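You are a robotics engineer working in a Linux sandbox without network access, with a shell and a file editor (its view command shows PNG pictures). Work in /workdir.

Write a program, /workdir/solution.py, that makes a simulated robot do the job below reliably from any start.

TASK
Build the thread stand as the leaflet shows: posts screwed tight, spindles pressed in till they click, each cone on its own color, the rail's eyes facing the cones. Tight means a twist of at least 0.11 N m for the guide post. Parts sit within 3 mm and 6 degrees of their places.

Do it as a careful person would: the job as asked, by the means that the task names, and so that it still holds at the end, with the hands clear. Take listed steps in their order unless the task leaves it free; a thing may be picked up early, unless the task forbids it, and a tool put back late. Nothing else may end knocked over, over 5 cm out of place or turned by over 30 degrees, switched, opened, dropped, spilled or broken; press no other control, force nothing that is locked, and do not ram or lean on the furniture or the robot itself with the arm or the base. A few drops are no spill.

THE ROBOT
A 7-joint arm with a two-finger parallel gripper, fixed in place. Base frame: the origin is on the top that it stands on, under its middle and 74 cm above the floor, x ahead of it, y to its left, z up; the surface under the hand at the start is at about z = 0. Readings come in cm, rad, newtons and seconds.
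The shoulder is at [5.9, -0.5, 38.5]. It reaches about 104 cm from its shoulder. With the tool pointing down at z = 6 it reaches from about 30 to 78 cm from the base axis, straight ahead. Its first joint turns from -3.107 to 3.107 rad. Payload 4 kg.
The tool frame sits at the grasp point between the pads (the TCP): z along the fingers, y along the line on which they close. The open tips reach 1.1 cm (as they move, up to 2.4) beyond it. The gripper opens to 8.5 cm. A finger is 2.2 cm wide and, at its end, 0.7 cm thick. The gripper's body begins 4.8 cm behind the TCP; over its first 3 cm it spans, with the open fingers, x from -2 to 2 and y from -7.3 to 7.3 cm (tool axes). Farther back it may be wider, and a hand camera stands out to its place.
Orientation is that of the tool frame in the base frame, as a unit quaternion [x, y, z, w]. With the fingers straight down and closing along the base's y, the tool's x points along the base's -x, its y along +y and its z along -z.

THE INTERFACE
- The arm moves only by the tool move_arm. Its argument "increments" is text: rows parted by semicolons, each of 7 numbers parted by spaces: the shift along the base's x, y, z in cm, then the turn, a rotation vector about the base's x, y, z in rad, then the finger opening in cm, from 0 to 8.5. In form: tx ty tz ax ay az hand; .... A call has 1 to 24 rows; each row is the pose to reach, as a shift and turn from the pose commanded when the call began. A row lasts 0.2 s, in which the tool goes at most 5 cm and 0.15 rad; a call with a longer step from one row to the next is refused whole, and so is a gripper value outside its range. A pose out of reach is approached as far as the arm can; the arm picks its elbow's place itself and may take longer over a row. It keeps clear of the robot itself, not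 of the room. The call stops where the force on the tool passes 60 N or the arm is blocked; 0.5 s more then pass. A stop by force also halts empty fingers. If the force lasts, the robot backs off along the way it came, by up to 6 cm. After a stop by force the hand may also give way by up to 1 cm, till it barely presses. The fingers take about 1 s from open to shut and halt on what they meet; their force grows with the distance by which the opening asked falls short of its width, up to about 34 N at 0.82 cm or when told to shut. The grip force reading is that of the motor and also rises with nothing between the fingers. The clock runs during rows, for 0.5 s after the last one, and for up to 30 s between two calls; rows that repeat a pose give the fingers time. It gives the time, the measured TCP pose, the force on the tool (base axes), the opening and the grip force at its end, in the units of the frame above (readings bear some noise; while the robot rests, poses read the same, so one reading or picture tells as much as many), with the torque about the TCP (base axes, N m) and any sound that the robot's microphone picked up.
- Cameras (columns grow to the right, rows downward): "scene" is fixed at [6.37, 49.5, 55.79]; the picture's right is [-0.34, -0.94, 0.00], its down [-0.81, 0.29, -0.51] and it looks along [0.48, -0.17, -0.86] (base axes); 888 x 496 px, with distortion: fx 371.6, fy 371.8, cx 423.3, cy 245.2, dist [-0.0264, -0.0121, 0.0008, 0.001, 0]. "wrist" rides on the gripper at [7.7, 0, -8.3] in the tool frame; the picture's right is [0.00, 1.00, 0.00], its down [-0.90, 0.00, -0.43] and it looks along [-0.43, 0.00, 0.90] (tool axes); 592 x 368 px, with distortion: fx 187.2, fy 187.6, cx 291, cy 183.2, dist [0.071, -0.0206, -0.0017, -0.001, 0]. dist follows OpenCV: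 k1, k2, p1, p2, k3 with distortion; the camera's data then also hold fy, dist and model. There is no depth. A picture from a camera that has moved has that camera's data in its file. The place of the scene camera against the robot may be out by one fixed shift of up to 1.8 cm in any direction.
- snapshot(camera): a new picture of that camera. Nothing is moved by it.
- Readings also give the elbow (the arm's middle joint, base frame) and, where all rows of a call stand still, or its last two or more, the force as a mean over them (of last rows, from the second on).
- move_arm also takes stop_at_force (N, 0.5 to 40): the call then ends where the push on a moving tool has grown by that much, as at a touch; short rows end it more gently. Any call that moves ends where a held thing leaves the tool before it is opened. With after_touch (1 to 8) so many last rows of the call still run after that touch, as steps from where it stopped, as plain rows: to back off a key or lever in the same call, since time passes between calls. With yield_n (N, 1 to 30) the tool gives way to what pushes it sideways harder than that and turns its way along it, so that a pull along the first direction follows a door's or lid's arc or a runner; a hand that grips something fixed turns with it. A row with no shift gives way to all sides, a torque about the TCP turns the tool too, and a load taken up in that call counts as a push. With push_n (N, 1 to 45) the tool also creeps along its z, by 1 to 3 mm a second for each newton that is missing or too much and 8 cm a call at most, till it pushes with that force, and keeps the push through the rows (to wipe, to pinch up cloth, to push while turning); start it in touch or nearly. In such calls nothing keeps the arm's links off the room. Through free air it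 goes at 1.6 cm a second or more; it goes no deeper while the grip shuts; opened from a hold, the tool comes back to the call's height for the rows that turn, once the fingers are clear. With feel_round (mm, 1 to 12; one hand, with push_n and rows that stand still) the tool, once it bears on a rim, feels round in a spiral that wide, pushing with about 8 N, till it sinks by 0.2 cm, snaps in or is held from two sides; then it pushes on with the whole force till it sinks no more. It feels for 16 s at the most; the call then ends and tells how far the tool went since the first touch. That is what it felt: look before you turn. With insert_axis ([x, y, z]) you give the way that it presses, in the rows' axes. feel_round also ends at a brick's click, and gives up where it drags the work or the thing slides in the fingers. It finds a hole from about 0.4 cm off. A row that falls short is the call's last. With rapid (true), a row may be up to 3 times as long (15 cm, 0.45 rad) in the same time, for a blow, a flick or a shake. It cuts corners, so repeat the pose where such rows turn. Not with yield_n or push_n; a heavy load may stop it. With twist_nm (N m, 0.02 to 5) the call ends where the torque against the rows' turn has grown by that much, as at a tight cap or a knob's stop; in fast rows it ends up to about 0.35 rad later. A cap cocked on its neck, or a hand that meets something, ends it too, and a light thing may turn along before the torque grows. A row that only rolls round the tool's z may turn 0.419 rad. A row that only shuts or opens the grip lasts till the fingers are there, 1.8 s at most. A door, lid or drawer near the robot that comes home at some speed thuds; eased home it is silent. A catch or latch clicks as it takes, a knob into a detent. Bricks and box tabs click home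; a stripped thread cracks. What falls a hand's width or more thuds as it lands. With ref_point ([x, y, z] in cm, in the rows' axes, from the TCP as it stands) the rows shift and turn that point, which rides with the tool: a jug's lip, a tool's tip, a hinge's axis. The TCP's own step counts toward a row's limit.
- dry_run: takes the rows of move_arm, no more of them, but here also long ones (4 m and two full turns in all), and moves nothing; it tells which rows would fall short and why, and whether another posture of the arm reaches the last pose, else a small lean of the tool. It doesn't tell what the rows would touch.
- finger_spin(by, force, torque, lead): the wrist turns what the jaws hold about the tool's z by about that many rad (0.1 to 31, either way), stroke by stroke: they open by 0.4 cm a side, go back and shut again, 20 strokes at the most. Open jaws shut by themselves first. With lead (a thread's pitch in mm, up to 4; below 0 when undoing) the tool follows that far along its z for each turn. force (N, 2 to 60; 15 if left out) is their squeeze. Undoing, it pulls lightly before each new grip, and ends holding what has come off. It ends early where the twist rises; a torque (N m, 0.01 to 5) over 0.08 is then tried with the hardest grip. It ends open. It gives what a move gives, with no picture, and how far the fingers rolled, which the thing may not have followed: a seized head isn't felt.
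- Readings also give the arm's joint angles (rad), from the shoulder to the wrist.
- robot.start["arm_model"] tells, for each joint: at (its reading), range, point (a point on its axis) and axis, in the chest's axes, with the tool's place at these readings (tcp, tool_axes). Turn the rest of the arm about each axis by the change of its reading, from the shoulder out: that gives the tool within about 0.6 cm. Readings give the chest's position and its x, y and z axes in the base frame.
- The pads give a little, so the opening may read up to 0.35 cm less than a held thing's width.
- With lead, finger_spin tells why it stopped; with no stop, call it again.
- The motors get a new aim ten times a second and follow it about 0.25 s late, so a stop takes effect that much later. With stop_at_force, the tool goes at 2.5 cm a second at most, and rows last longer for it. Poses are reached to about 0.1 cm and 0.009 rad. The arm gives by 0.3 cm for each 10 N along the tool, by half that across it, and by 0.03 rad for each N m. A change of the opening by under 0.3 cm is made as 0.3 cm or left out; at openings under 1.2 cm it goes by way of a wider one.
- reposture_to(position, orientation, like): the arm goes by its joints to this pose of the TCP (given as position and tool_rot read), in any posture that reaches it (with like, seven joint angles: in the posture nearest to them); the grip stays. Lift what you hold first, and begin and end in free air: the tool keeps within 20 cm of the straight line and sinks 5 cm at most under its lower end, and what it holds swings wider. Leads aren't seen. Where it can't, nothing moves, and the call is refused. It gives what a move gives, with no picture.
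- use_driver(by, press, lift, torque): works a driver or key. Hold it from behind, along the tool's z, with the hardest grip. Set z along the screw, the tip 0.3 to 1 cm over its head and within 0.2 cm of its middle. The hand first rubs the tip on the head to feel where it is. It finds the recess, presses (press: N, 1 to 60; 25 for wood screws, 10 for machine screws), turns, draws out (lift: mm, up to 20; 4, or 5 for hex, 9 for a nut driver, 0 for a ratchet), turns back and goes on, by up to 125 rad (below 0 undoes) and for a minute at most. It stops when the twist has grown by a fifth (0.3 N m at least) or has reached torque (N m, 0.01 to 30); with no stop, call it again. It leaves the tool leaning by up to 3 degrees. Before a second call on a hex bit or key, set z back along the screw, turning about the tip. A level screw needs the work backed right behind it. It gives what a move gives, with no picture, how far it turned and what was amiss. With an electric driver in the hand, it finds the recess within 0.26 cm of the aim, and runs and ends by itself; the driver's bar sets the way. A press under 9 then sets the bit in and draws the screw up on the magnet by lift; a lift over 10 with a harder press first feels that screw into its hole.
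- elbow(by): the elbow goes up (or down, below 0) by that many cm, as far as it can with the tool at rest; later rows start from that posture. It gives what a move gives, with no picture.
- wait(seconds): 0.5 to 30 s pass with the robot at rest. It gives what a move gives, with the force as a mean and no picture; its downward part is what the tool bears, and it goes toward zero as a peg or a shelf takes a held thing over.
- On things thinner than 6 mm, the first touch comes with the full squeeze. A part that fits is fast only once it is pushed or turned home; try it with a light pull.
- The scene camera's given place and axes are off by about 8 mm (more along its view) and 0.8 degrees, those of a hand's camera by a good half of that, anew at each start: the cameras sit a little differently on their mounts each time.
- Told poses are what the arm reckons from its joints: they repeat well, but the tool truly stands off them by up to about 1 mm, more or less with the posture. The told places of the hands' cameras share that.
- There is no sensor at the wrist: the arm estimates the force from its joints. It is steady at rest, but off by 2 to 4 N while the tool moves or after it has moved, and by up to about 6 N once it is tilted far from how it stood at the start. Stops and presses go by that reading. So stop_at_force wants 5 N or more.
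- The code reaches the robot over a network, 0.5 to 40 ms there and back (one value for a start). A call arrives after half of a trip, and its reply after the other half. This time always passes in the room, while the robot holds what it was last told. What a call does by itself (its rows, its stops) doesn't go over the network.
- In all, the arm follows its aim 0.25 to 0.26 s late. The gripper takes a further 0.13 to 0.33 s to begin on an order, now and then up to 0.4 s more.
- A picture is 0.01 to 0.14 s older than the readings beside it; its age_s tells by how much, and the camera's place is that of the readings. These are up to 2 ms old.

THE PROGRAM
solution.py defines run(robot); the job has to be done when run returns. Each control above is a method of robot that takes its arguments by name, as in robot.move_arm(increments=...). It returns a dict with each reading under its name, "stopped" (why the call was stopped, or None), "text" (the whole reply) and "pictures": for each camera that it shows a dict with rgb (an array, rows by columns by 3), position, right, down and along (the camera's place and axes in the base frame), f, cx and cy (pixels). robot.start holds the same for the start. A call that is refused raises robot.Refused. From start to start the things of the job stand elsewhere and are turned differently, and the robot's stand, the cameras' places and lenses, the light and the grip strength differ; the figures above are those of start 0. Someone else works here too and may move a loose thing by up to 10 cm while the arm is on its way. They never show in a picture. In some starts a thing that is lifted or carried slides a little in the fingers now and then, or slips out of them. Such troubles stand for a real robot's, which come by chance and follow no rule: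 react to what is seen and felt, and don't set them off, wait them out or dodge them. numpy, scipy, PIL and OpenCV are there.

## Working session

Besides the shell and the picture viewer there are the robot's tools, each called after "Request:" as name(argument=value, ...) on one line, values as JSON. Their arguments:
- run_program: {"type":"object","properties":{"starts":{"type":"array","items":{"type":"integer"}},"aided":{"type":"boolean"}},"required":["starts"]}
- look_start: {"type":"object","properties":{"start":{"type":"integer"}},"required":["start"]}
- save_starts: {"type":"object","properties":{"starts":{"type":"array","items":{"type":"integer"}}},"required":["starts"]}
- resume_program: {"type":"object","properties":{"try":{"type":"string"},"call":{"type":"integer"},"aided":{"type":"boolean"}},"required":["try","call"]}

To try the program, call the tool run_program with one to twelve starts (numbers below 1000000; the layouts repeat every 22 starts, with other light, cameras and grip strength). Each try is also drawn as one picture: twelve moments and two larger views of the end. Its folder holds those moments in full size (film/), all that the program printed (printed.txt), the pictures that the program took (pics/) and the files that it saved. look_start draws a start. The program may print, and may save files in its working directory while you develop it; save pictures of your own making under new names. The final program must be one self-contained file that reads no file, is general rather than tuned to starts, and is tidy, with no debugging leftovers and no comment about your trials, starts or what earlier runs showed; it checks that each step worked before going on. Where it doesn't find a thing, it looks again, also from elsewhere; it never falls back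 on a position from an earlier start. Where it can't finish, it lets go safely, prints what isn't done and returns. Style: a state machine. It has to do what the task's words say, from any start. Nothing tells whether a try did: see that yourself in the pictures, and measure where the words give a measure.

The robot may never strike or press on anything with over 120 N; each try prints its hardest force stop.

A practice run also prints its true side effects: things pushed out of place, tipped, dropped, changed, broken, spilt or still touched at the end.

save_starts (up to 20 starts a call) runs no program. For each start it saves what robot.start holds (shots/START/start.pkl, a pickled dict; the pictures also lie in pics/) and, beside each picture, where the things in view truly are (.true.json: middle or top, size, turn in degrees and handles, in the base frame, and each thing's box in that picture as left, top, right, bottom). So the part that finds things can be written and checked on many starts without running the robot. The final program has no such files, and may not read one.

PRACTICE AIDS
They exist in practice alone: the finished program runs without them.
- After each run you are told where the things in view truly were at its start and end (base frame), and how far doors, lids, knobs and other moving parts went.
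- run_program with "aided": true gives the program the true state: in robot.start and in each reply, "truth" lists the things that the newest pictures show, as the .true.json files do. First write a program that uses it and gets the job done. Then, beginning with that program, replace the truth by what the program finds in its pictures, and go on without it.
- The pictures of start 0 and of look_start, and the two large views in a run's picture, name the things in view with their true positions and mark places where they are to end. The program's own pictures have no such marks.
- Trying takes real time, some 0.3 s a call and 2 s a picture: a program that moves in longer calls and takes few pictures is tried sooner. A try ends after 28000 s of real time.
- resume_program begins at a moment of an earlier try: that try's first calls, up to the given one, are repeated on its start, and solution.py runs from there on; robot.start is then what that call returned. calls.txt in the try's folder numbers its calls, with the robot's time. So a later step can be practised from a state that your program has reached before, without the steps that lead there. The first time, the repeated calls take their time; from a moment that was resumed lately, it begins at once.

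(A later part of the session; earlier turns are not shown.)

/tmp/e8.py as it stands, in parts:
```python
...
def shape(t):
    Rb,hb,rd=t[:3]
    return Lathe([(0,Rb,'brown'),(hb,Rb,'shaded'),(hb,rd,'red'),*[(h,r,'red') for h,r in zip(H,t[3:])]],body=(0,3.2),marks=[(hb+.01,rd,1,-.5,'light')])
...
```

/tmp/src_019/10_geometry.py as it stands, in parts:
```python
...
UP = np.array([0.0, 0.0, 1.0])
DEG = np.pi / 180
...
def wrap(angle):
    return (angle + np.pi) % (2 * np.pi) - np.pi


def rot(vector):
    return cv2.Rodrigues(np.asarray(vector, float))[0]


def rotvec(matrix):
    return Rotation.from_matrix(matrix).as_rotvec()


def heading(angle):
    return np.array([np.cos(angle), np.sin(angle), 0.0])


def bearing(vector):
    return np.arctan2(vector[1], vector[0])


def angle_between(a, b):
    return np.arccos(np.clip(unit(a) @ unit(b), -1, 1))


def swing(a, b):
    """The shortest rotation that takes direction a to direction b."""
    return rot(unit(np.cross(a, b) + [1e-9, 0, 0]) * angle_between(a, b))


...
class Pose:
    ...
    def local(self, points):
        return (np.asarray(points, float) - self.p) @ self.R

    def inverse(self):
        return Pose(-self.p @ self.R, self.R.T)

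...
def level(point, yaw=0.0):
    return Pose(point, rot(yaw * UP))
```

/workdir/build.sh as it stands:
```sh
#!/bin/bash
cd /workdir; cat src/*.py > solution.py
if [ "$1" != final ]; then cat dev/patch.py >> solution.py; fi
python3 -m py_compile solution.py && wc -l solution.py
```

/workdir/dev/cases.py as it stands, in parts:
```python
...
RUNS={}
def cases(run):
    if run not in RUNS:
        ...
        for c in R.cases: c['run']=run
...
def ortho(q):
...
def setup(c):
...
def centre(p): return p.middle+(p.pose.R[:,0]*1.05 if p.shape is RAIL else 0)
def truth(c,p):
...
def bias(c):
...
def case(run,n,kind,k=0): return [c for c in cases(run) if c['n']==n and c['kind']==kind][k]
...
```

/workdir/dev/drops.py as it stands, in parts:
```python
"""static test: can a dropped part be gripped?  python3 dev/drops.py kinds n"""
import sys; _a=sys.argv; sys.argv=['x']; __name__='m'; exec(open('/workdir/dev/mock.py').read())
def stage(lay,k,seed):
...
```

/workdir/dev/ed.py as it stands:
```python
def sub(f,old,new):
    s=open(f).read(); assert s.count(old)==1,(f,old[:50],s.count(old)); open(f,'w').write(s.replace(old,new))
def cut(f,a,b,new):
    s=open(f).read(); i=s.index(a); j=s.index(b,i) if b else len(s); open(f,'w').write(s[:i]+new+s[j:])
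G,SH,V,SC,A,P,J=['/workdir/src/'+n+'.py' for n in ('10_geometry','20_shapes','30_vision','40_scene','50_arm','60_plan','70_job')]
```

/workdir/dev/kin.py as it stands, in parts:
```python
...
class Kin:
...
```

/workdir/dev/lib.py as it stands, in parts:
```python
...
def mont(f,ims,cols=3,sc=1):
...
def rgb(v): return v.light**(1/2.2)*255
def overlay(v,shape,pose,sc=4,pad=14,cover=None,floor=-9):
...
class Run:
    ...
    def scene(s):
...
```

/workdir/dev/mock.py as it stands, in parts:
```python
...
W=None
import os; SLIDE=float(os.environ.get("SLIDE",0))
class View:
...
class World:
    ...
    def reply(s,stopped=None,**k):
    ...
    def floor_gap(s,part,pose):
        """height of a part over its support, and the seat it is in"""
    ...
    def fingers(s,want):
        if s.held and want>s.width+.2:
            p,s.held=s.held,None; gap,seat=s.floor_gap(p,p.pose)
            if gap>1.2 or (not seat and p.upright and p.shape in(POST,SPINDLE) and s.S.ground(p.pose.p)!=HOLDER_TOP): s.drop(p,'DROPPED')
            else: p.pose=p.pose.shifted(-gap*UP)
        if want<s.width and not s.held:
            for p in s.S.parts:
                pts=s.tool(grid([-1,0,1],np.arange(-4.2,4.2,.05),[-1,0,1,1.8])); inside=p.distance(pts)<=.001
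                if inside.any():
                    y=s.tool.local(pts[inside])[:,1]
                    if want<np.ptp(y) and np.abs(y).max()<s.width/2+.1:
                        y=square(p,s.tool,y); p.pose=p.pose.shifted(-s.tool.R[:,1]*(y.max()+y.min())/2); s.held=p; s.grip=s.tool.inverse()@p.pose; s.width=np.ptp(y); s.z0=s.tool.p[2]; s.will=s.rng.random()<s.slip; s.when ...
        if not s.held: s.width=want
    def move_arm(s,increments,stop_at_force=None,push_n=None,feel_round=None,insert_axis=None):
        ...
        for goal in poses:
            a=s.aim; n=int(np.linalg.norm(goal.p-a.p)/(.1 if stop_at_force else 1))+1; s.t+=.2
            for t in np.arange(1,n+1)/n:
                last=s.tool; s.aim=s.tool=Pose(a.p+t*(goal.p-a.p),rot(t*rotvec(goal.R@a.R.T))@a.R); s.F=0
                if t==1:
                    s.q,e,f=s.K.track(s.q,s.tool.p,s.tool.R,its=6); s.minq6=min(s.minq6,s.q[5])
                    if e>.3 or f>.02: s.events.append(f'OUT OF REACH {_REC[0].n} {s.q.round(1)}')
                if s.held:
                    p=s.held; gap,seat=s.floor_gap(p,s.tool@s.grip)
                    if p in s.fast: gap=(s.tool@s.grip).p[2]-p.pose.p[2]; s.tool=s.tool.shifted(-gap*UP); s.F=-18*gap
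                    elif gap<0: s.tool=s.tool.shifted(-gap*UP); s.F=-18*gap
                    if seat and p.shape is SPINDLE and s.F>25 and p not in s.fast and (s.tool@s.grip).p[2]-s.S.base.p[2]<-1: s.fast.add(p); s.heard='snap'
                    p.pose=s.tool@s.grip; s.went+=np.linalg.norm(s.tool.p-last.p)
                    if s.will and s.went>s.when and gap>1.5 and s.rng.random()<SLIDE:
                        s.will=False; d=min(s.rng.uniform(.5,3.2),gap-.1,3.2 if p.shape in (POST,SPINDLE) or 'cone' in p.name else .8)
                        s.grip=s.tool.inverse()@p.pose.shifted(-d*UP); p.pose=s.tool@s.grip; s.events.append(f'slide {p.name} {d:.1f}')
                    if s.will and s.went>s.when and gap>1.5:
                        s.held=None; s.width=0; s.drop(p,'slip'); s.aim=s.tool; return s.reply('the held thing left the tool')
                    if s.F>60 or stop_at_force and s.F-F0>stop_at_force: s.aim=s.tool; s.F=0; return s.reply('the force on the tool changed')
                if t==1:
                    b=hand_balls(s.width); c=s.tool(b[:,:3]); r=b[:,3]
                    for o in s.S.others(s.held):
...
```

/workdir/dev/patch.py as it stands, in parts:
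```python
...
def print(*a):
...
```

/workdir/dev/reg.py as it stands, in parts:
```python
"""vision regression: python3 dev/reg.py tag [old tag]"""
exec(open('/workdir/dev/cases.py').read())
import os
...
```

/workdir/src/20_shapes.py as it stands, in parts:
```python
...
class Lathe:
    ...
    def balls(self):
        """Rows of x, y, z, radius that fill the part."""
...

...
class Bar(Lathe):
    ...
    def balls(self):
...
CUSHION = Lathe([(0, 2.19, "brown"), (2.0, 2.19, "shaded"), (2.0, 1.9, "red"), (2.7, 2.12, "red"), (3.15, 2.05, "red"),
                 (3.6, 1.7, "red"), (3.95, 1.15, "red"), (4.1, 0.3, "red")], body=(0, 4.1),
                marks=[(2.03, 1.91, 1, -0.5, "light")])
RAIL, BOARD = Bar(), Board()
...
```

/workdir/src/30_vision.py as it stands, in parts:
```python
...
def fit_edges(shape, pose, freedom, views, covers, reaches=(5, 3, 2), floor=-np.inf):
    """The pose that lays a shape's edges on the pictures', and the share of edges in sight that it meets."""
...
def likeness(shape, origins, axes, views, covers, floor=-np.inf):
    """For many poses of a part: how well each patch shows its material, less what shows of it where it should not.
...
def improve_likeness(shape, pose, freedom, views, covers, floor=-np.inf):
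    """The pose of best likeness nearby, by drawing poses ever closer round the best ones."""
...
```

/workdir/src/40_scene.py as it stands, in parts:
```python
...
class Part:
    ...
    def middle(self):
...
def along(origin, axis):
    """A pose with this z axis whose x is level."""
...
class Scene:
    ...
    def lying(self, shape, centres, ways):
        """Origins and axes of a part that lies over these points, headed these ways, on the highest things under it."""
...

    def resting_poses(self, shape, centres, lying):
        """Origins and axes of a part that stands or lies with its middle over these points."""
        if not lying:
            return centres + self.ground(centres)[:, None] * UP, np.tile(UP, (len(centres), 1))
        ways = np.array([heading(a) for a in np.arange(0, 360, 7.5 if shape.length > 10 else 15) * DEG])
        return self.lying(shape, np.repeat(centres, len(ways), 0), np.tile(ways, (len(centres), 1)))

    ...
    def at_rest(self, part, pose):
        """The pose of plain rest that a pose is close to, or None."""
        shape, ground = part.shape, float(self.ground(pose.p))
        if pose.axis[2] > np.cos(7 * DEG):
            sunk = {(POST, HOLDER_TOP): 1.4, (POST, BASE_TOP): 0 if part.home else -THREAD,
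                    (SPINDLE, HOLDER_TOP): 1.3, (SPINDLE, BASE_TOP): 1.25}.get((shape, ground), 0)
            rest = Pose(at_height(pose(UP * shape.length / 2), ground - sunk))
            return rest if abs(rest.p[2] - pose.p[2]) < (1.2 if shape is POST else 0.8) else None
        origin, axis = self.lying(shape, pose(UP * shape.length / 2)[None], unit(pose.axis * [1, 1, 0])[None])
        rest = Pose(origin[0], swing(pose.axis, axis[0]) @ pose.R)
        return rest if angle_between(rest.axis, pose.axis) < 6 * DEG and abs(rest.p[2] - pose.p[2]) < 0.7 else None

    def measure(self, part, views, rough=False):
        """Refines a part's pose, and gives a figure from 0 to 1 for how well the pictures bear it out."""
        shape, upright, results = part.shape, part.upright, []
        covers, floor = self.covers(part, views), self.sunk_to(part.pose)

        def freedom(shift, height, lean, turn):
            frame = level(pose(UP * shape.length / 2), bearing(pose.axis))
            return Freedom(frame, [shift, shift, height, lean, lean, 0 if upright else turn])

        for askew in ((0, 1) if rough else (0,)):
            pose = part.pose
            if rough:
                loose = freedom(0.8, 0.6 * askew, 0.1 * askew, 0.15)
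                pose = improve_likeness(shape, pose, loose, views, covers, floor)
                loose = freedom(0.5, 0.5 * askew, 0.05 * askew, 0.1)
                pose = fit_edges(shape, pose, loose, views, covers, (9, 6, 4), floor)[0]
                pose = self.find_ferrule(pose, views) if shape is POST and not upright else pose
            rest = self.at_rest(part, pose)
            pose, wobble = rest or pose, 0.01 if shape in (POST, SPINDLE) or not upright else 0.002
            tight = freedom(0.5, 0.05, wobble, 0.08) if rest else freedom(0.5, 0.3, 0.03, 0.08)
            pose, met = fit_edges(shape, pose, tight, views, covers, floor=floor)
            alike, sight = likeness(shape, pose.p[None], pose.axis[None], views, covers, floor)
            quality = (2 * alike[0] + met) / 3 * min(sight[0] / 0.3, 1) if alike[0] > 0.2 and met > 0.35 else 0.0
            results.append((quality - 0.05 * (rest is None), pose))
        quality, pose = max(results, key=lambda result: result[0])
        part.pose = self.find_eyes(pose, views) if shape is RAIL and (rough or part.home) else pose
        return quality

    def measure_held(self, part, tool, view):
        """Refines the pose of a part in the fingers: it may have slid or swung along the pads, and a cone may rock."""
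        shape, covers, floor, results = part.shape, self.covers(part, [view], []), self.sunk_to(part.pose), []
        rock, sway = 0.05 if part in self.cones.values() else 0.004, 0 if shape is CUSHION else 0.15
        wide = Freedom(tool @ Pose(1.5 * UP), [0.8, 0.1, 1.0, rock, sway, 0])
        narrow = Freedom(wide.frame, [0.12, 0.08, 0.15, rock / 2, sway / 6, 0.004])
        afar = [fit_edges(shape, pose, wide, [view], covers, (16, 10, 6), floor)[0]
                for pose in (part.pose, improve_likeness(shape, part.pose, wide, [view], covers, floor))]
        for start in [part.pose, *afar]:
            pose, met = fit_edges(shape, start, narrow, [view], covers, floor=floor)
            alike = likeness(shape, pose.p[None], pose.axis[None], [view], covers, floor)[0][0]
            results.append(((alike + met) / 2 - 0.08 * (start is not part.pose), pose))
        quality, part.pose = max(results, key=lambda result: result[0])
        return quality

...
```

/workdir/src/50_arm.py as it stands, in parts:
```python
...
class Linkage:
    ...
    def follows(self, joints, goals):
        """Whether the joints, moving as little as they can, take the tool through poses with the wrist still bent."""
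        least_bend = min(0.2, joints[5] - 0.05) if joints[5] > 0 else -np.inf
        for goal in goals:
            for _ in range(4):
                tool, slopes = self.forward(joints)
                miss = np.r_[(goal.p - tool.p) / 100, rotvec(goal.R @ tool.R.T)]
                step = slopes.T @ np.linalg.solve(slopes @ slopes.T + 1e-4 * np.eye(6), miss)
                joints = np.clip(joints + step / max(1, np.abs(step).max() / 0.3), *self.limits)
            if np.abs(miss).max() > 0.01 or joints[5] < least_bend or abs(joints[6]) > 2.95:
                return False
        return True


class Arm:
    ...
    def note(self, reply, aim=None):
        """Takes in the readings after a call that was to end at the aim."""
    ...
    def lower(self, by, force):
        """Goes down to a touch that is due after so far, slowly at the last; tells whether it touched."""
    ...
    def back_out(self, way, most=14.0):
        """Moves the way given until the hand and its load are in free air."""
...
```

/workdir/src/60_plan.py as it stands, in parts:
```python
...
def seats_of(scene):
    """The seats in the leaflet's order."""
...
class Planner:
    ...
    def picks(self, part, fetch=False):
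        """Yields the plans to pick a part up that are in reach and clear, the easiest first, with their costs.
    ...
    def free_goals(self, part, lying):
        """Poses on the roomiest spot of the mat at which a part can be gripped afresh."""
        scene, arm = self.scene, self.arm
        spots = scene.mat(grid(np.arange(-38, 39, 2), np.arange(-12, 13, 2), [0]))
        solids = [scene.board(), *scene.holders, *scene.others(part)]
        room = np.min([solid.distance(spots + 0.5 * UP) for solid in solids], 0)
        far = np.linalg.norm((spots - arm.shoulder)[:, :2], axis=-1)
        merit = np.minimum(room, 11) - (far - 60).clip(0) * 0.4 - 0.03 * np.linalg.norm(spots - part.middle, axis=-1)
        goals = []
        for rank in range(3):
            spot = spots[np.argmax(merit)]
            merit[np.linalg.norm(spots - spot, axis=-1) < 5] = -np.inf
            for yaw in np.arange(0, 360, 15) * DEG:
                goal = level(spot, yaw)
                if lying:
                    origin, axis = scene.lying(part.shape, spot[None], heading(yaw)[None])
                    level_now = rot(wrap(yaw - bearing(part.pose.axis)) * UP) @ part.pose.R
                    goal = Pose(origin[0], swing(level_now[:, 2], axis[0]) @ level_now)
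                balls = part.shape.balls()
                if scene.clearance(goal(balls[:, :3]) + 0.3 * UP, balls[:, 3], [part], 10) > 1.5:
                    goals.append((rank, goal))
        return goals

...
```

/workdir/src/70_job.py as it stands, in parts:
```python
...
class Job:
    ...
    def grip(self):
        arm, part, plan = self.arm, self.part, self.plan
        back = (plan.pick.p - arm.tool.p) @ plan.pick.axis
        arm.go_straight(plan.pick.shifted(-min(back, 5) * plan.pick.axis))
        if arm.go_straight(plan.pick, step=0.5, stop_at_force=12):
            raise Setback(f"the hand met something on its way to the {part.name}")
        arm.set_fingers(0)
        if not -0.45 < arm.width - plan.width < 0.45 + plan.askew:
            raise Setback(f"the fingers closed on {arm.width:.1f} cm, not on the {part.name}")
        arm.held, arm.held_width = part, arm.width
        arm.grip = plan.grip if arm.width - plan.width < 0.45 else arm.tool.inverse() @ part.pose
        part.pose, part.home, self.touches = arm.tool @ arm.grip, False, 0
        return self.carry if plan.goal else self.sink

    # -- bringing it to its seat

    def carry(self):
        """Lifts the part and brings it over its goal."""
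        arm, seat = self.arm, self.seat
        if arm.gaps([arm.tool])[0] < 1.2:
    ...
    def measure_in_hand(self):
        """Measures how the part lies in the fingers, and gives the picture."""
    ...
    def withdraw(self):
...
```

```bash
cd /workdir && cat > /tmp/p62b.py <<'E'
exec(open('/workdir/dev/cases.py').read())
run='020_start62'; C=cases(run)
class Rb: pass
for n in (209,220):
    c=[c for c in C if c['n']==n and c['kind']=='measure'][-1]; S,p,vs=setup(c); p.pose=ortho(c['pose'])
    rb=Rb(); rb.start=RUNS[run].L[0][2]; arm=Arm(rb,S); arm.note(RUNS[run].reply(n)); P=Planner(arm); seat=seats_of(S)[-1]
    G=P.free_goals(p,True); print(n,len(G),'rail axis',p.pose.axis,p.pose.R[:,0],p.pose.R[:,1])
    now=p.pose
    for i,(cost,p.pose) in enumerate(G):
        pl=list(P.picks(p)); print('  ',i,cost,S.mat.local(p.middle),round(bearing(p.pose.axis)/DEG),p.pose.R[:,1],len(pl),[round(c,1) for c,_ in pl])
    p.pose=now
E
OMP_NUM_THREADS=1 python3 /tmp/p62b.py
```

```text
209 0 rail axis [-0.699  0.715 -0.   ] [-0.714 -0.697 -0.061] [-0.044 -0.042  0.998]
220 51 rail axis [-0.698  0.716 -0.001] [-0.715 -0.698 -0.042] [-0.031 -0.029  0.999]
   0 0 [28.   12.    0.65] 0 [-0.     0.042  0.999] 4 [np.float64(1.7), np.float64(2.1), np.float64(2.3), np.float64(2.7)]
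   1 0 [28.   12.    0.65] 15 [-0.011  0.041  0.999] 4 [np.float64(1.6), np.float64(2.2), np.float64(2.4), np.float64(3.1)]
   2 0 [28.   12.    0.65] 90 [-0.042 -0.     0.999] 2 [np.float64(1.4), np.float64(2.0)]
   3 0 [28.   12.    0.65] 105 [-0.041 -0.011  0.999] 4 [np.float64(1.4), np.float64(2.0), np.float64(4.0), np.float64(4.6)]
   4 0 [28.   12.    0.65] 120 [-0.037 -0.021  0.999] 4 [np.float64(1.4), np.float64(2.0), np.float64(3.2), np.float64(3.8)]
   5 0 [28.   12.    0.65] 165 [-0.011 -0.041  0.999] 4 [np.float64(1.8), np.float64(1.9), np.float64(2.5), np.float64(2.5)]
   6 0 [28.   12.    0.65] 180 [ 0.    -0.042  0.999] 4 [np.float64(1.7), np.float64(2.1), np.float64(2.3), np.float64(2.8)]
   7 0 [28.   12.    0.65] -90 [0.042 0.    0.999] 2 [np.float64(1.4), np.float64(2.0)]
   8 0 [28.   12.    0.65] -75 [0.041 0.011 0.999] 4 [np.float64(1.4), np.float64(2.0), np.float64(3.5), np.float64(4.2)]
   9 0 [28.   12.    0.65] -60 [0.037 0.021 0.999] 4 [np.float64(1.5), np.float64(2.1), np.float64(2.9), np.float64(3.6)]
   10 0 [28.   12.    0.65] -15 [0.011 0.041 0.999] 4 [np.float64(1.8), np.float64(1.8), np.float64(2.4), np.float64(2.5)]
   11 1 [28.    6.    0.65] 0 [-0.     0.042  0.999] 4 [np.float64(1.7), np.float64(2.1), np.float64(2.3), np.float64(2.8)]
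   12 1 [28.    6.    0.65] 15 [-0.011  0.041  0.999] 4 [np.float64(1.6), np.float64(2.2), np.float64(2.5), np.float64(3.1)]
   13 1 [28.    6.    0.65] 30 [-0.021  0.037  0.999] 4 [np.float64(1.5), np.float64(2.1), np.float64(3.0), np.float64(3.7)]
   14 1 [28.    6.    0.65] 45 [-0.03   0.03   0.999] 4 [np.float64(1.4), np.float64(2.1), np.float64(3.7), np.float64(4.4)]
   15 1 [28.    6.    0.65] 60 [-0.037  0.021  0.999] 2 [np.float64(1.4), np.float64(2.0)]
   16 1 [28.    6.    0.65] 75 [-0.041  0.011  0.999] 2 [np.float64(1.4), np.float64(2.0)]
   17 1 [28.    6.    0.65] 90 [-0.042 -0.     0.999] 2 [np.float64(1.4), np.float64(2.0)]
   18 1 [28.    6.    0.65] 105 [-0.041 -0.011  0.999] 4 [np.float64(1.4), np.float64(2.0), np.float64(3.7), np.float64(4.4)]
   19 1 [28.    6.    0.65] 120 [-0.037 -0.021  0.999] 4 [np.float64(1.4), np.float64(2.0), np.float64(3.0), np.float64(3.7)]
   20 1 [28.    6.    0.65] 165 [-0.011 -0.041  0.999] 4 [np.float64(1.8), np.float64(1.9), np.float64(2.4), np.float64(2.5)]
   21 1 [28.    6.    0.65] 180 [ 0.    -0.042  0.999] 4 [np.float64(1.6), np.float64(2.2), np.float64(2.3), np.float64(2.8)]
   22 1 [28.    6.    0.65] -165 [ 0.011 -0.041  0.999] 4 [np.float64(1.5), np.float64(2.1), np.float64(2.6), np.float64(3.3)]
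   23 1 [28.    6.    0.65] -150 [ 0.021 -0.037  0.999] 4 [np.float64(1.5), np.float64(2.1), np.float64(3.3), np.float64(3.9)]
   24 1 [28.    6.    0.65] -135 [ 0.03  -0.03   0.999] 4 [np.float64(1.4), np.float64(2.0), np.float64(4.1), np.float64(4.7)]
   25 1 [28.    6.    0.65] -120 [ 0.037 -0.021  0.999] 2 [np.float64(1.4), np.float64(2.0)]
   26 1 [28.    6.    0.65] -105 [ 0.041 -0.011  0.999] 2 [np.float64(1.4), np.float64(2.0)]
   27 1 [28.    6.    0.65] -90 [0.042 0.    0.999] 3 [np.float64(1.4), np.float64(2.0), np.float64(4.2)]
   28 1 [28.    6.    0.65] -75 [0.041 0.011 0.999] 4 [np.float64(1.4), np.float64(2.0), np.float64(3.4), np.float64(4.1)]
   29 1 [28.    6.    0.65] -60 [0.037 0.021 0.999] 4 [np.float64(1.5), np.float64(2.1), np.float64(2.8), np.float64(3.5)]
   30 1 [28.    6.    0.65] -15 [0.011 0.041 0.999] 4 [np.float64(1.8), np.float64(1.8), np.float64(2.4), np.float64(2.5)]
   31 2 [34.   12.    0.65] 0 [-0.     0.042  0.999] 4 [np.float64(1.7), np.float64(2.0), np.float64(2.3), np.float64(2.6)]
   32 2 [34.   12.    0.65] 15 [-0.011  0.041  0.999] 4 [np.float64(1.6), np.float64(2.2), np.float64(2.3), np.float64(2.9)]
   33 2 [34.   12.    0.65] 30 [-0.021  0.037  0.999] 4 [np.float64(1.5), np.float64(2.1), np.float64(2.7), np.float64(3.4)]
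   34 2 [34.   12.    0.65] 45 [-0.03   0.03   0.999] 4 [np.float64(1.5), np.float64(2.1), np.float64(3.3), np.float64(4.0)]
   35 2 [34.   12.    0.65] 90 [-0.042 -0.     0.999] 2 [np.float64(1.4), np.float64(2.0)]
   36 2 [34.   12.    0.65] 105 [-0.041 -0.011  0.999] 4 [np.float64(1.4), np.float64(2.0), np.float64(4.2), np.float64(4.9)]
   37 2 [34.   12.    0.65] 120 [-0.037 -0.021  0.999] 4 [np.float64(1.4), np.float64(2.0), np.float64(3.4), np.float64(4.0)]
   38 2 [34.   12.    0.65] 135 [-0.03  -0.03   0.999] 4 [np.float64(1.5), np.float64(2.1), np.float64(2.8), np.float64(3.4)]
   39 2 [34.   12.    0.65] 150 [-0.021 -0.037  0.999] 4 [np.float64(1.6), np.float64(2.2), np.float64(2.3), np.float64(2.9)]
   40 2 [34.   12.    0.65] 165 [-0.011 -0.041  0.999] 4 [np.float64(1.7), np.float64(1.9), np.float64(2.4), np.float64(2.6)]
   41 2 [34.   12.    0.65] 180 [ 0.    -0.042  0.999] 4 [np.float64(1.7), np.float64(2.0), np.float64(2.3), np.float64(2.6)]
   42 2 [34.   12.    0.65] -165 [ 0.011 -0.041  0.999] 4 [np.float64(1.6), np.float64(2.2), np.float64(2.4), np.float64(3.0)]
   43 2 [34.   12.    0.65] -150 [ 0.021 -0.037  0.999] 4 [np.float64(1.5), np.float64(2.1), np.float64(2.9), np.float64(3.6)]
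   44 2 [34.   12.    0.65] -135 [ 0.03  -0.03   0.999] 4 [np.float64(1.5), np.float64(2.1), np.float64(3.6), np.float64(4.3)]
   45 2 [34.   12.    0.65] -90 [0.042 0.    0.999] 2 [np.float64(1.4), np.float64(2.0)]
   46 2 [34.   12.    0.65] -75 [0.041 0.011 0.999] 4 [np.float64(1.4), np.float64(2.0), np.float64(3.8), np.float64(4.5)]
   47 2 [34.   12.    0.65] -60 [0.037 0.021 0.999] 4 [np.float64(1.4), np.float64(2.0), np.float64(3.1), np.float64(3.8)]
   48 2 [34.   12.    0.65] -45 [0.03  0.03  0.999] 4 [np.float64(1.5), np.float64(2.1), np.float64(2.6), np.float64(3.2)]
   49 2 [34.   12.    0.65] -30 [0.021 0.037 0.999] 4 [np.float64(1.6), np.float64(2.2), np.float64(2.2), np.float64(2.8)]
   50 2 [34.   12.    0.65] -15 [0.011 0.041 0.999] 4 [np.float64(1.7), np.float64(1.9), np.float64(2.4), np.float64(2.5)]
```

```bash
cd /workdir && cp -r src /tmp/src_020 && cat > /tmp/h3.py <<'E'
exec(open('/workdir/dev/cases.py').read())
def errs(c,p):
    t=truth(c,p); tilt=angle_between(p.pose.axis,UP)/DEG
    if p.shape is RAIL: tilt=np.arccos(abs(p.pose.R[2,1]))/DEG
    return np.r_[tool.R.T@(centre(p)-t['centre']-bias(c)),tilt-t['tilt']]
E={}
for run in sys.argv[1:]:
    for c in cases(run):
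        if c['kind']=='measure_held' and not(run=='018_start5' and 90<c['n']<200):
            S,p,(v,)=setup(c); tool=v.tool; e0=errs(c,p); t0=time.time(); q=S.measure_held(p,v.tool,v); dt=time.time()-t0; e1=errs(c,p)
            E.setdefault(p.name.split()[-1],[]).append(np.r_[e0,e1,dt])
            if np.abs(e0[:3]).max()>.3 or np.abs(e1[:3]).max()>.25 or max(abs(e0[3]),abs(e1[3]))>1.5: print(run,c['n'],c['caller'][:5],p.name,'prior',e0.round(2),'fit',e1.round(2),f'{q:.2f} was {c["result"]:.2f}')
for k,e in E.items(): e=np.array(e); print(k,len(e),'median prior',np.median(np.abs(e[:,:4]),0),'fit',np.median(np.abs(e[:,4:]),0),'rms',np.sqrt((e[:,4:]**2).mean(0)))
E
python3 - <<'E'
exec(open('/workdir/dev/ed.py').read())
sub(A,'''        least_bend = min(0.2, joints[5] - 0.05) if joints[5] > 0 else -np.inf
''','''        least_bend = min(0.2, joints[5] - 0.05) if joints[5] > 0 else -np.inf
        most_roll = max(2.95, abs(joints[6]) + 0.05)
''')
sub(A,"abs(joints[6]) > 2.95:","abs(joints[6]) > most_roll:")
sub(SC,'''    def resting_poses(self, shape, centres, lying):''','''    def laid(self, shape, pose, centre, yaw):
        """A pose, turned to a heading and laid down with its middle over a point; the rail lies flat."""
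        (origin,), (axis,) = self.lying(shape, centre[None], heading(yaw)[None])
        turned = rot(wrap(yaw - bearing(pose.axis)) * UP) @ pose.R
        if shape is RAIL:
            flat = along(origin, axis)
            return flat @ level([0, 0, 0], np.pi * (flat.R[:, 0] @ turned[:, 0] < 0))
        return Pose(origin, swing(turned[:, 2], axis) @ turned)

    def resting_poses(self, shape, centres, lying):''')
cut(SC,"        origin, axis = self.lying(shape, pose(UP * shape.length / 2)[None]","    def measure(self",'''        rest = self.laid(shape, pose, pose(UP * shape.length / 2), bearing(pose.axis))
        askew = np.linalg.norm(rotvec(rest.R @ pose.R.T))
        return rest if askew < (10 if shape is RAIL else 6) * DEG and abs(rest.p[2] - pose.p[2]) < 0.7 else None

''')
cut(P,"                goal = level(spot, yaw)\n","                balls = part.shape.balls()",'''                goal = scene.laid(part.shape, part.pose, spot, yaw) if lying else level(spot, yaw)
''')
sub(SC,'''        afar = [fit_edges(shape, pose, wide, [view], covers, (16, 10, 6), floor)[0]
                for pose in (part.pose, improve_likeness(shape, part.pose, wide, [view], covers, floor))]
''','''        origins = part.pose.p - np.outer(np.arange(0, 4.1, 0.25), UP)
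        alike = likeness(shape, origins, np.tile(part.pose.axis, (len(origins), 1)), [view], covers, floor)[0]
        sagged = Pose(origins[np.argmax(alike)], part.pose.R)
        afar = [fit_edges(shape, pose, wide, [view], covers, (16, 10, 6), floor)[0]
                for pose in (part.pose, improve_likeness(shape, sagged, wide, [view], covers, floor))]
''')
E
export OMP_NUM_THREADS=1; (python3 /tmp/h3.py 020_start65 020_start44 020_start45 019_start7 019_start1 020_start59 020_start61 020_start62 > /tmp/o1.txt 2>&1 &) ; python3 /tmp/h3.py 018_start{0,1,2,5,6,11,15,17}; sleep 5; cat /tmp/o1.txt
```

```text
018_start0 189 measu spindle prior [-0.07 -0.11 -0.05  0.31] fit [ 0.05  0.05 -0.42  0.15] 0.79 was 0.78
018_start0 193 measu spindle prior [ 0.38 -0.02 -0.34 -0.51] fit [ 0.19 -0.09 -0.27  0.72] 0.68 was 0.66
018_start0 195 measu spindle prior [ 0.13 -0.13 -0.27  0.56] fit [ 0.15 -0.14 -0.33  0.17] 0.75 was 0.74
018_start0 307 measu rail prior [-0.1   0.12 -0.05 -1.84] fit [ 0.07  0.01  0.07 -1.48] 0.85 was 0.86
018_start1 161 measu pink cone prior [-0.07  0.   -0.12  0.15] fit [ 0.02  0.11 -0.15  1.76] 0.55 was 0.59
018_start5 296 measu guide post prior [-0.13 -0.14 -0.08 -0.56] fit [-0.32 -0.12 -0.38  3.96] 0.37 was 0.72
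018_start6 232 measu rail prior [ 0.04  0.13  0.13 -2.64] fit [ 0.02  0.03  0.02 -2.59] 0.84 was 0.84
018_start6 237 measu rail prior [ 0.14  0.08  0.06 -1.7 ] fit [ 0.08  0.09  0.09 -1.65] 0.81 was 0.81
018_start15 93 measu guide post prior [ 0.03 -0.03  0.02 -0.73] fit [-0.38  0.09  0.41  1.32] 0.63 was 0.64
018_start15 97 measu guide post prior [-0.97  0.03  1.12 -5.94] fit [-0.94  0.04  1.09 -5.72] 0.73 was 0.71
018_start15 224 measu blue cone prior [ 0.2  -0.08 -0.59  0.8 ] fit [ 0.43 -0.15  0.01  4.5 ] 0.54 was 0.57
018_start15 282 measu rail prior [-0.04 -0.    0.2  -9.33] fit [ 0.    0.09 -0.05 -8.87] 0.73 was 0.73
018_start15 330 measu rail prior [-0.01  0.   -0.08  3.49] fit [0.03 0.06 0.1  3.63] 0.89 was 0.88
018_start15 355 measu rail prior [-0.27  0.06 -0.07 -1.59] fit [-0.06  0.07  0.08 -1.47] 0.85 was 0.85
018_start15 360 measu rail prior [-0.01  0.05  0.09 -1.44] fit [ 0.01  0.06  0.07 -1.51] 0.84 was 0.84
018_start17 156 measu pink cone prior [-0.04  0.01 -0.11 -1.82] fit [-0.06  0.09 -0.02 -0.26] 0.81 was 0.80
018_start17 268 measu pincushion prior [ 0.33  0.13 -0.35  0.28] fit [ 0.27  0.13 -0.42  0.28] 0.52 was 0.64
018_start17 272 measu pincushion prior [ 0.17  0.07 -0.46 -0.18] fit [ 0.1   0.03 -0.19 -0.18] 0.54 was 0.56
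post 17 median prior [0.087 0.118 0.079 0.558] fit [0.052 0.076 0.072 0.24  0.136] rms [0.262 0.078 0.303 1.747 0.151]
spindle 26 median prior [0.056 0.112 0.054 0.213] fit [0.037 0.06  0.041 0.243 0.138] rms [0.069 0.075 0.126 0.329 0.155]
cone 20 median prior [0.078 0.085 0.052 0.238] fit [0.044 0.058 0.041 0.31  0.184] rms [0.11  0.075 0.055 1.183 0.203]
pincushion 6 median prior [0.15  0.132 0.145 0.209] fit [0.09  0.045 0.139 0.214 0.138] rms [0.134 0.069 0.206 0.341 0.153]
rail 10 median prior [0.068 0.059 0.075 1.644] fit [0.044 0.064 0.075 1.494 0.088] rms [0.049 0.071 0.076 3.297 0.096]
020_start65 160 measu yellow cone prior [ 1.03  2.37 -2.16 -4.74] fit [ 1.33  2.12 -0.04  0.18] 0.64 was 0.30
020_start65 163 measu yellow cone prior [ 0.9   3.21 -2.22 -3.31] fit [ 0.09  3.21  0.2  -0.28] 0.66 was 0.66
020_start65 227 measu rail prior [-0.24  0.06 -0.04 -2.89] fit [ 0.01  0.1   0.05 -2.49] 0.83 was 0.83
020_start65 232 measu rail prior [-0.05  0.09  0.04 -2.55] fit [-0.09  0.08  0.06 -2.24] 0.82 was 0.82
020_start44 63 measu guide post prior [ 0.15  0.08 -3.51  0.21] fit [-0.17  0.16  0.91  0.81] 0.65 was 0.64
020_start44 67 measu guide post prior [-0.2   0.2  -0.58  0.29] fit [-0.08  0.16  0.09  0.84] 0.67 was 0.67
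020_start44 259 measu rail prior [ 0.05 -0.02  0.06 -1.89] fit [ 0.05 -0.    0.11 -1.41] 0.87 was 0.87
020_start45 84 measu guide post prior [-0.12 -0.03  0.39 -0.  ] fit [-0.01 -0.06  0.17 -0.14] 0.74 was 0.74
020_start45 232 measu pink cone prior [-0.08  0.01  0.02  0.14] fit [-0.03  0.02 -0.13  1.55] 0.86 was 0.86
020_start45 381 measu rail prior [ 0.07  0.05  0.03 -2.77] fit [ 0.05 -0.    0.18 -1.74] 0.85 was 0.85
020_start45 387 measu rail prior [-0.03 -0.06  0.12 -1.65] fit [-0.04 -0.01  0.15 -1.28] 0.81 was 0.81
019_start7 63 measu guide post prior [ -0.8   -3.19  -3.04 -30.12] fit [-4.36 -3.3   0.28 -3.89] 0.24 was 0.53
019_start7 287 measu rail prior [ 0.07  0.08 -0.09 -1.74] fit [-0.1   0.04  0.02  0.14] 0.85 was 0.85
019_start1 44 measu guide post prior [-0.05  0.12 -2.07 -0.74] fit [-0.28  0.09  0.69  0.38] 0.67 was 0.68
019_start1 200 measu pink cone prior [ 0.1  -0.01 -0.3   0.24] fit [ 0.12 -0.04 -0.21  0.32] 0.78 was 0.78
019_start1 278 measu rail prior [ 0.12  0.06 -0.02 -2.74] fit [ 0.01  0.05  0.04 -2.08] 0.84 was 0.84
020_start59 167 measu yellow cone prior [ 0.01 -0.04 -2.11  0.07] fit [ 0.14  0.03 -0.04  0.43] 0.70 was 0.30
020_start59 170 measu yellow cone prior [-0.11  0.03 -0.72  0.42] fit [ 0.03  0.09 -0.02  0.45] 0.69 was 0.69
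020_start59 228 measu rail prior [-0.01  0.13  0.08 -3.64] fit [-0.08  0.13 -0.11 -3.58] 0.76 was 0.76
020_start59 254 measu rail prior [-0.03 -0.07 -0.02 -3.64] fit [-0.15  0.01  0.09 -3.55] 0.79 was 0.79
020_start61 144 measu pink cone prior [-0.13  0.   -0.03  0.09] fit [-0.25 -0.05 -0.1   0.26] 0.78 was 0.78
020_start61 286 measu rail prior [ 0.11  0.01  0.01 -1.84] fit [ 0.01  0.1   0.1  -1.69] 0.84 was 0.84
020_start61 291 measu rail prior [-0.03  0.03  0.1  -1.54] fit [-0.03  0.07  0.08 -1.44] 0.84 was 0.84
020_start62 258 measu rail prior [ 0.06  0.05 -0.35 -3.53] fit [0.1  0.05 0.09 0.5 ] 0.84 was 0.84
post 20 median prior [0.108 0.091 0.098 0.266] fit [0.079 0.038 0.073 0.337 0.14 ] rms [0.98  0.743 0.277 0.959 0.146]
spindle 24 median prior [0.063 0.071 0.034 0.173] fit [0.055 0.033 0.029 0.19  0.139] rms [0.056 0.083 0.04  0.277 0.153]
cone 29 median prior [0.066 0.055 0.045 0.216] fit [0.063 0.035 0.041 0.419 0.189] rms [0.263 0.716 0.078 0.6   0.201]
pincushion 9 median prior [0.074 0.06  0.077 0.249] fit [0.104 0.068 0.123 0.251 0.138] rms [0.131 0.105 0.121 0.381 0.154]
rail 20 median prior [0.057 0.057 0.059 1.695] fit [0.043 0.051 0.087 1.425 0.089] rms [0.068 0.067 0.093 1.723 0.094]
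```

```bash
cd /workdir && python3 - <<'E'
exec(open('/workdir/dev/ed.py').read())
sub(SC,'''        sagged = Pose(origins[np.argmax(alike)], part.pose.R)
        afar = [fit_edges(shape, pose, wide, [view], covers, (16, 10, 6), floor)[0]
                for pose in (part.pose, improve_likeness(shape, sagged, wide, [view], covers, floor))]
        for start in [part.pose, *afar]:
''','''        sagged = Pose(origins[np.argmax(alike)], part.pose.R)
        likeliest = [improve_likeness(shape, pose, wide, [view], covers, floor) for pose in (part.pose, sagged)]
        afar = [fit_edges(shape, pose, wide, [view], covers, (16, 10, 6), floor)[0] for pose in (part.pose, *likeliest)]
        for start in [part.pose, sagged, *afar]:
''')
E
export OMP_NUM_THREADS=1; (python3 /tmp/h3.py 020_start65 020_start44 020_start45 019_start7 019_start1 020_start59 020_start61 020_start62 > /tmp/o1.txt 2>&1 &) ; python3 /tmp/h3.py 018_start{0,1,2,5,6,11,15,17} | grep -v "measu rail"; sleep 8; grep -v "measu rail" /tmp/o1.txt
cat > /tmp/h4.py <<'E'
exec(open('/workdir/dev/cases.py').read())
ims=[]
for run,n in (('020_start44',63),('019_start1',44),('020_start44',67)):
    c=case(run,n,'measure_held'); S,p,(v,)=setup(c); S.measure_held(p,v.tool,v); im=rgb(v).copy()
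    ims.append(overlay(v,p.shape,p.pose,sc=4,pad=40))
mont('/workdir/v/a.png',ims,3,1)
E
python3 /tmp/h4.py
```

```text
018_start0 189 measu spindle prior [-0.07 -0.11 -0.05  0.31] fit [ 0.05  0.05 -0.42  0.15] 0.79 was 0.78
018_start0 193 measu spindle prior [ 0.38 -0.02 -0.34 -0.51] fit [ 0.19 -0.09 -0.27  0.72] 0.68 was 0.66
018_start0 195 measu spindle prior [ 0.13 -0.13 -0.27  0.56] fit [ 0.15 -0.14 -0.33  0.17] 0.75 was 0.74
018_start1 161 measu pink cone prior [-0.07  0.   -0.12  0.15] fit [-0.41  0.02  0.66  1.03] 0.72 was 0.59
018_start5 296 measu guide post prior [-0.13 -0.14 -0.08 -0.56] fit [-0.32 -0.12 -0.38  3.96] 0.37 was 0.72
018_start15 93 measu guide post prior [ 0.03 -0.03  0.02 -0.73] fit [-0.4   0.09  0.43  1.42] 0.63 was 0.64
018_start15 97 measu guide post prior [-0.97  0.03  1.12 -5.94] fit [-0.94  0.04  1.09 -5.72] 0.73 was 0.71
018_start15 224 measu blue cone prior [ 0.2  -0.08 -0.59  0.8 ] fit [-0.05 -0.07  0.02  0.83] 0.64 was 0.57
018_start17 156 measu pink cone prior [-0.04  0.01 -0.11 -1.82] fit [-0.06  0.09 -0.02 -0.26] 0.81 was 0.80
018_start17 268 measu pincushion prior [ 0.33  0.13 -0.35  0.28] fit [ 0.27  0.13 -0.42  0.28] 0.52 was 0.64
018_start17 272 measu pincushion prior [ 0.17  0.07 -0.46 -0.18] fit [ 0.1   0.03 -0.19 -0.18] 0.54 was 0.56
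post 17 median prior [0.087 0.118 0.079 0.558] fit [0.052 0.076 0.072 0.24  0.226] rms [0.264 0.078 0.305 1.752 0.223]
spindle 26 median prior [0.056 0.112 0.054 0.213] fit [0.037 0.06  0.041 0.243 0.224] rms [0.069 0.075 0.126 0.329 0.224]
cone 20 median prior [0.078 0.085 0.052 0.238] fit [0.045 0.051 0.041 0.31  0.301] rms [0.106 0.065 0.154 0.568 0.303]
pincushion 6 median prior [0.15  0.132 0.145 0.209] fit [0.09  0.045 0.139 0.214 0.226] rms [0.134 0.069 0.206 0.341 0.221]
rail 10 median prior [0.068 0.059 0.075 1.644] fit [0.044 0.064 0.075 1.494 0.145] rms [0.049 0.071 0.076 3.297 0.146]
020_start65 160 measu yellow cone prior [ 1.03  2.37 -2.16 -4.74] fit [ 1.33  2.12 -0.04  0.18] 0.64 was 0.30
020_start65 163 measu yellow cone prior [ 0.9   3.21 -2.22 -3.31] fit [ 0.09  3.21  0.2  -0.28] 0.66 was 0.66
020_start44 63 measu guide post prior [ 0.15  0.08 -3.51  0.21] fit [-0.17  0.16  0.91  0.81] 0.65 was 0.64
020_start44 67 measu guide post prior [-0.2   0.2  -0.58  0.29] fit [-0.06  0.16  0.06  0.76] 0.67 was 0.67
020_start45 84 measu guide post prior [-0.12 -0.03  0.39 -0.  ] fit [-0.01 -0.06  0.17 -0.14] 0.74 was 0.74
020_start45 232 measu pink cone prior [-0.08  0.01  0.02  0.14] fit [-0.03  0.02 -0.13  1.55] 0.86 was 0.86
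019_start7 63 measu guide post prior [ -0.8   -3.19  -3.04 -30.12] fit [-3.38 -2.84 -0.45 -4.05] 0.53 was 0.53
019_start1 44 measu guide post prior [-0.05  0.12 -2.07 -0.74] fit [-0.19  0.11  0.17 -0.22] 0.71 was 0.68
019_start1 200 measu pink cone prior [ 0.1  -0.01 -0.3   0.24] fit [ 0.12 -0.04 -0.21  0.32] 0.78 was 0.78
020_start59 167 measu yellow cone prior [ 0.01 -0.04 -2.11  0.07] fit [0.12 0.02 0.   0.23] 0.70 was 0.30
020_start59 170 measu yellow cone prior [-0.11  0.03 -0.72  0.42] fit [-0.01  0.09  0.03  0.28] 0.69 was 0.69
020_start61 144 measu pink cone prior [-0.13  0.   -0.03  0.09] fit [-0.25 -0.05 -0.1   0.26] 0.78 was 0.78
post 20 median prior [0.108 0.091 0.098 0.266] fit [0.07  0.038 0.061 0.301 0.226] rms [0.761 0.642 0.246 0.985 0.225]
spindle 24 median prior [0.063 0.071 0.034 0.173] fit [0.055 0.033 0.029 0.19  0.219] rms [0.056 0.083 0.04  0.277 0.221]
cone 29 median prior [0.066 0.055 0.045 0.216] fit [0.063 0.035 0.041 0.392 0.3  ] rms [0.263 0.716 0.078 0.593 0.3  ]
pincushion 9 median prior [0.074 0.06  0.077 0.249] fit [0.104 0.068 0.123 0.251 0.229] rms [0.131 0.105 0.121 0.381 0.229]
rail 20 median prior [0.057 0.057 0.059 1.695] fit [0.043 0.051 0.087 1.425 0.147] rms [0.068 0.067 0.093 1.723 0.147]
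```

View /workdir/v/a.png

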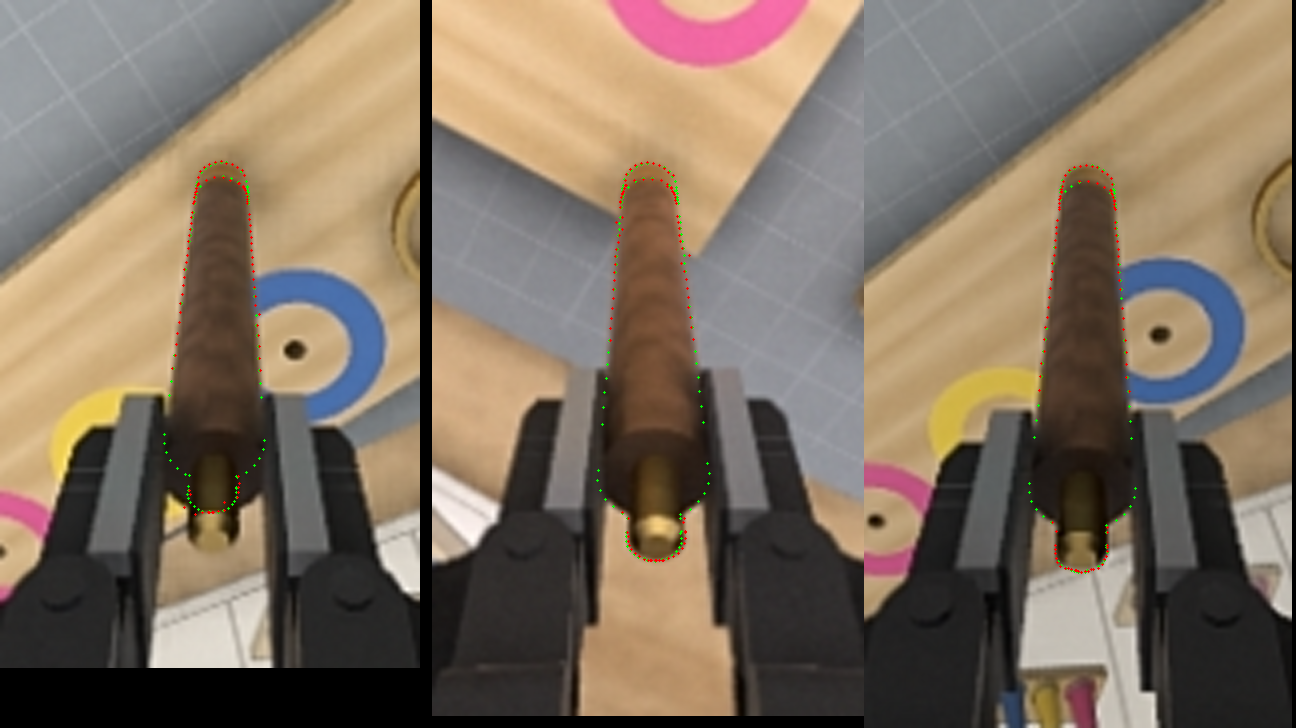

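```bash
cd /workdir && cat > /tmp/h4.py <<'E'
exec(open('/workdir/dev/cases.py').read())
ims=[]
for run,n in (('018_start1',161),('018_start5',296)):
    c=case(run,n,'measure_held'); S,p,(v,)=setup(c); ims.append(overlay(v,p.shape,p.pose,sc=3,pad=30)); S.measure_held(p,v.tool,v)
    ims.append(overlay(v,p.shape,p.pose,sc=3,pad=30))
mont('/workdir/v/a.png',ims,4,.8)
E
python3 /tmp/h4.py
```

```text
(no output)
```

View /workdir/v/a.png

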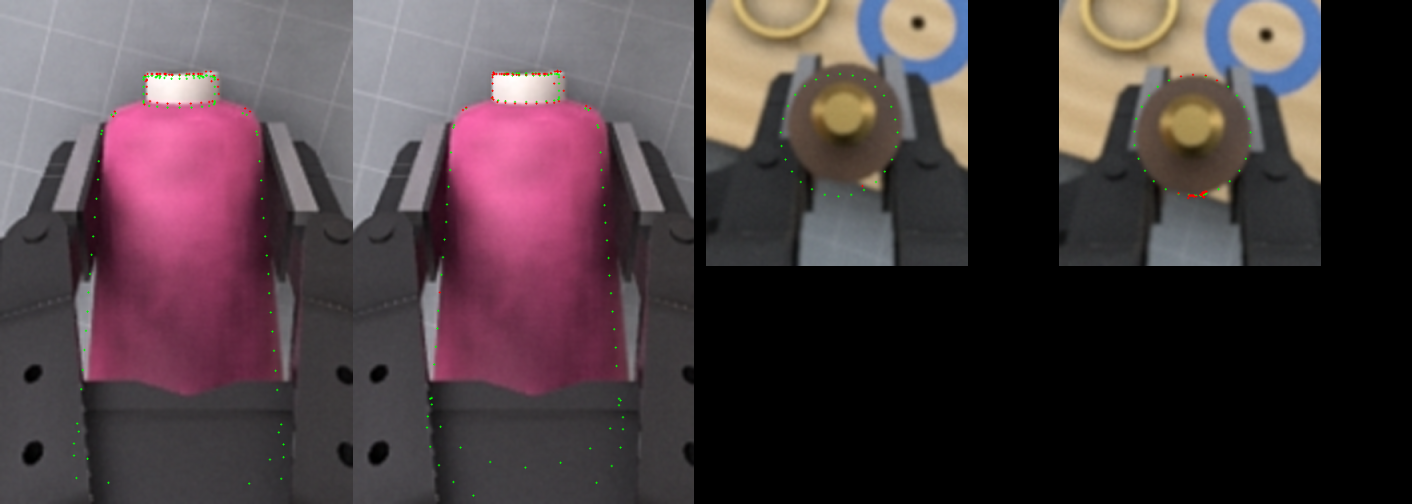

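```bash
cd /workdir && python3 - <<'E'
exec(open('/workdir/dev/ed.py').read())
sub(J,'''        return self.carry if plan.goal else self.sink

    # -- bringing it to its seat

    def carry(self):
        """Lifts the part and brings it over its goal."""
''','''        return self.lift if plan.goal else self.sink

    def lift(self):
        """Lifts the part clear and sees whether it has come along; one that has stayed behind is gripped afresh."""
        arm, part, grip, rest = self.arm, self.part, self.arm.grip, self.part.middle[2]
        arm.back_out(UP)
        lifted = part.middle[2]
        self.measure_in_hand()
        if part.middle[2] > lifted - 1.1:
            arm.grip, part.pose = grip, arm.tool @ grip
            return self.carry
        print(f"the {part.name} has slid in the fingers")
        if part.middle[2] > rest + 0.7:
            return self.carry
        arm.lower(lifted - rest, 7)
        self.withdraw()
        return self.inspect

    # -- bringing it to its seat

    def carry(self):
        """Brings the part over its goal."""
''')
E
./build.sh; export OMP_NUM_THREADS=1
python3 - <<'E'
s=open('/workdir/dev/mock.py').read()
old="s.will=s.rng.random()<s.slip; s.when=s.rng.uniform(2,40); s.went=0"
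new="s.will=s.rng.random()<s.slip; s.when=s.rng.uniform(2,40); s.went=0; s.stay=s.rng.random()<STAY and s.rng.choice([2.1,3.4])"
assert old in s; s=s.replace(old,new)
s=s.replace('SLIDE=float(os.environ.get("SLIDE",0))','SLIDE=float(os.environ.get("SLIDE",0)); STAY=float(os.environ.get("STAY",0))')
old="                    p=s.held; gap,seat=s.floor_gap(p,s.tool@s.grip)\n"
new="""                    p=s.held
                    if s.stay and p not in s.fast and s.tool.p[2]>last.p[2] and s.tool.p[2]-s.z0<s.stay and (p.upright or 'cone' in p.name) and p.shape is not CUSHION:
                        s.grip=s.tool.inverse()@p.pose; s.events.append(f'stay {p.name}')
                    elif s.went>.3: s.stay=0
                    gap,seat=s.floor_gap(p,s.tool@s.grip)
"""
assert old in s; s=s.replace(old,new); open('/workdir/dev/mock.py','w').write(s)
E
(python3 dev/mock.py all 0 0 > /tmp/m0.txt 2>&1 &); STAY=0.3 python3 dev/mock.py all 1 0 > /tmp/m1.txt 2>&1; grep RESULT /tmp/m0.txt /tmp/m1.txt | cut -c1-250
```

```text
2058 solution.py
/tmp/m0.txt:RESULT 0 0 OK gap (0.38, 'ground', 230) dry 36 q6 0.29 []
/tmp/m0.txt:RESULT 1 0 OK gap (0.24, 'ground', 261) dry 43 q6 0.40 []
/tmp/m0.txt:RESULT 2 0 OK gap (0.22, 'ground', 257) dry 42 q6 0.35 []
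/tmp/m0.txt:RESULT 8 0 OK gap (0.2, 'ground', 219) dry 35 q6 0.43 []
/tmp/m0.txt:RESULT 12 0 OK gap (0.29, 'ground', 223) dry 35 q6 0.44 []
/tmp/m0.txt:RESULT 15 0 OK gap (0.17, 'ground', 246) dry 40 q6 0.44 []
/tmp/m0.txt:RESULT 17 0 OK gap (0.13, 'ground', 262) dry 42 q6 0.22 []
/tmp/m0.txt:RESULT 18 0 OK gap (0.09, 'ground', 250) dry 40 q6 0.44 []
/tmp/m0.txt:RESULT 23 0 OK gap (0.08, 'ground', 161) dry 43 q6 0.40 []
/tmp/m0.txt:RESULT 26 0 OK gap (0.15, 'ground', 224) dry 35 q6 0.38 []
/tmp/m0.txt:RESULT 31 0 OK gap (0.15, 'ground', 241) dry 39 q6 0.40 []
/tmp/m0.txt:RESULT 33 0 OK gap (0.2, 'ground', 196) dry 43 q6 0.41 []
/tmp/m1.txt:RESULT 0 1 OK gap (0.28, 'ground', 244) dry 38 q6 0.29 ['stay spindle']
/tmp/m1.txt:RESULT 1 1 OK gap (0.2, 'ground', 162) dry 43 q6 0.40 ['stay spindle']
/tmp/m1.txt:RESULT 2 1 OK gap (0.29, 'ground', 296) dry 48 q6 0.39 ['stay spindle', 'stay blue cone']
/tmp/m1.txt:RESULT 8 1 OK gap (-0.04, 'ground', 220) dry 35 q6 0.43 ['stay guide post']
/tmp/m1.txt:RESULT 12 1 OK gap (0.23, 'ground', 261) dry 41 q6 0.29 ['stay guide post', 'stay spindle', 'stay pink cone', 'stay yellow cone']
/tmp/m1.txt:RESULT 15 1 OK gap (0.16, 'ground', 299) dry 48 q6 0.42 ['stay guide post', 'stay spindle', 'stay blue cone']
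/tmp/m1.txt:RESULT 17 1 OK gap (0.2, 'ground', 321) dry 51 q6 0.22 ['stay spindle', 'stay pink cone', 'stay yellow cone']
/tmp/m1.txt:RESULT 18 1 OK gap (0.09, 'ground', 244) dry 43 q6 0.44 ['stay spindle']
/tmp/m1.txt:RESULT 23 1 OK gap (0.13, 'ground', 154) dry 54 q6 0.40 ['stay spindle', 'stay pink cone', 'stay yellow cone']
/tmp/m1.txt:RESULT 26 1 OK gap (0.25, 'ground', 223) dry 35 q6 0.38 []
/tmp/m1.txt:RESULT 31 1 OK gap (0.19, 'ground', 264) dry 42 q6 0.29 ['stay guide post', 'stay spindle']
/tmp/m1.txt:RESULT 33 1 OK gap (0.23, 'ground', 282) dry 46 q6 0.22 ['stay spindle']
```

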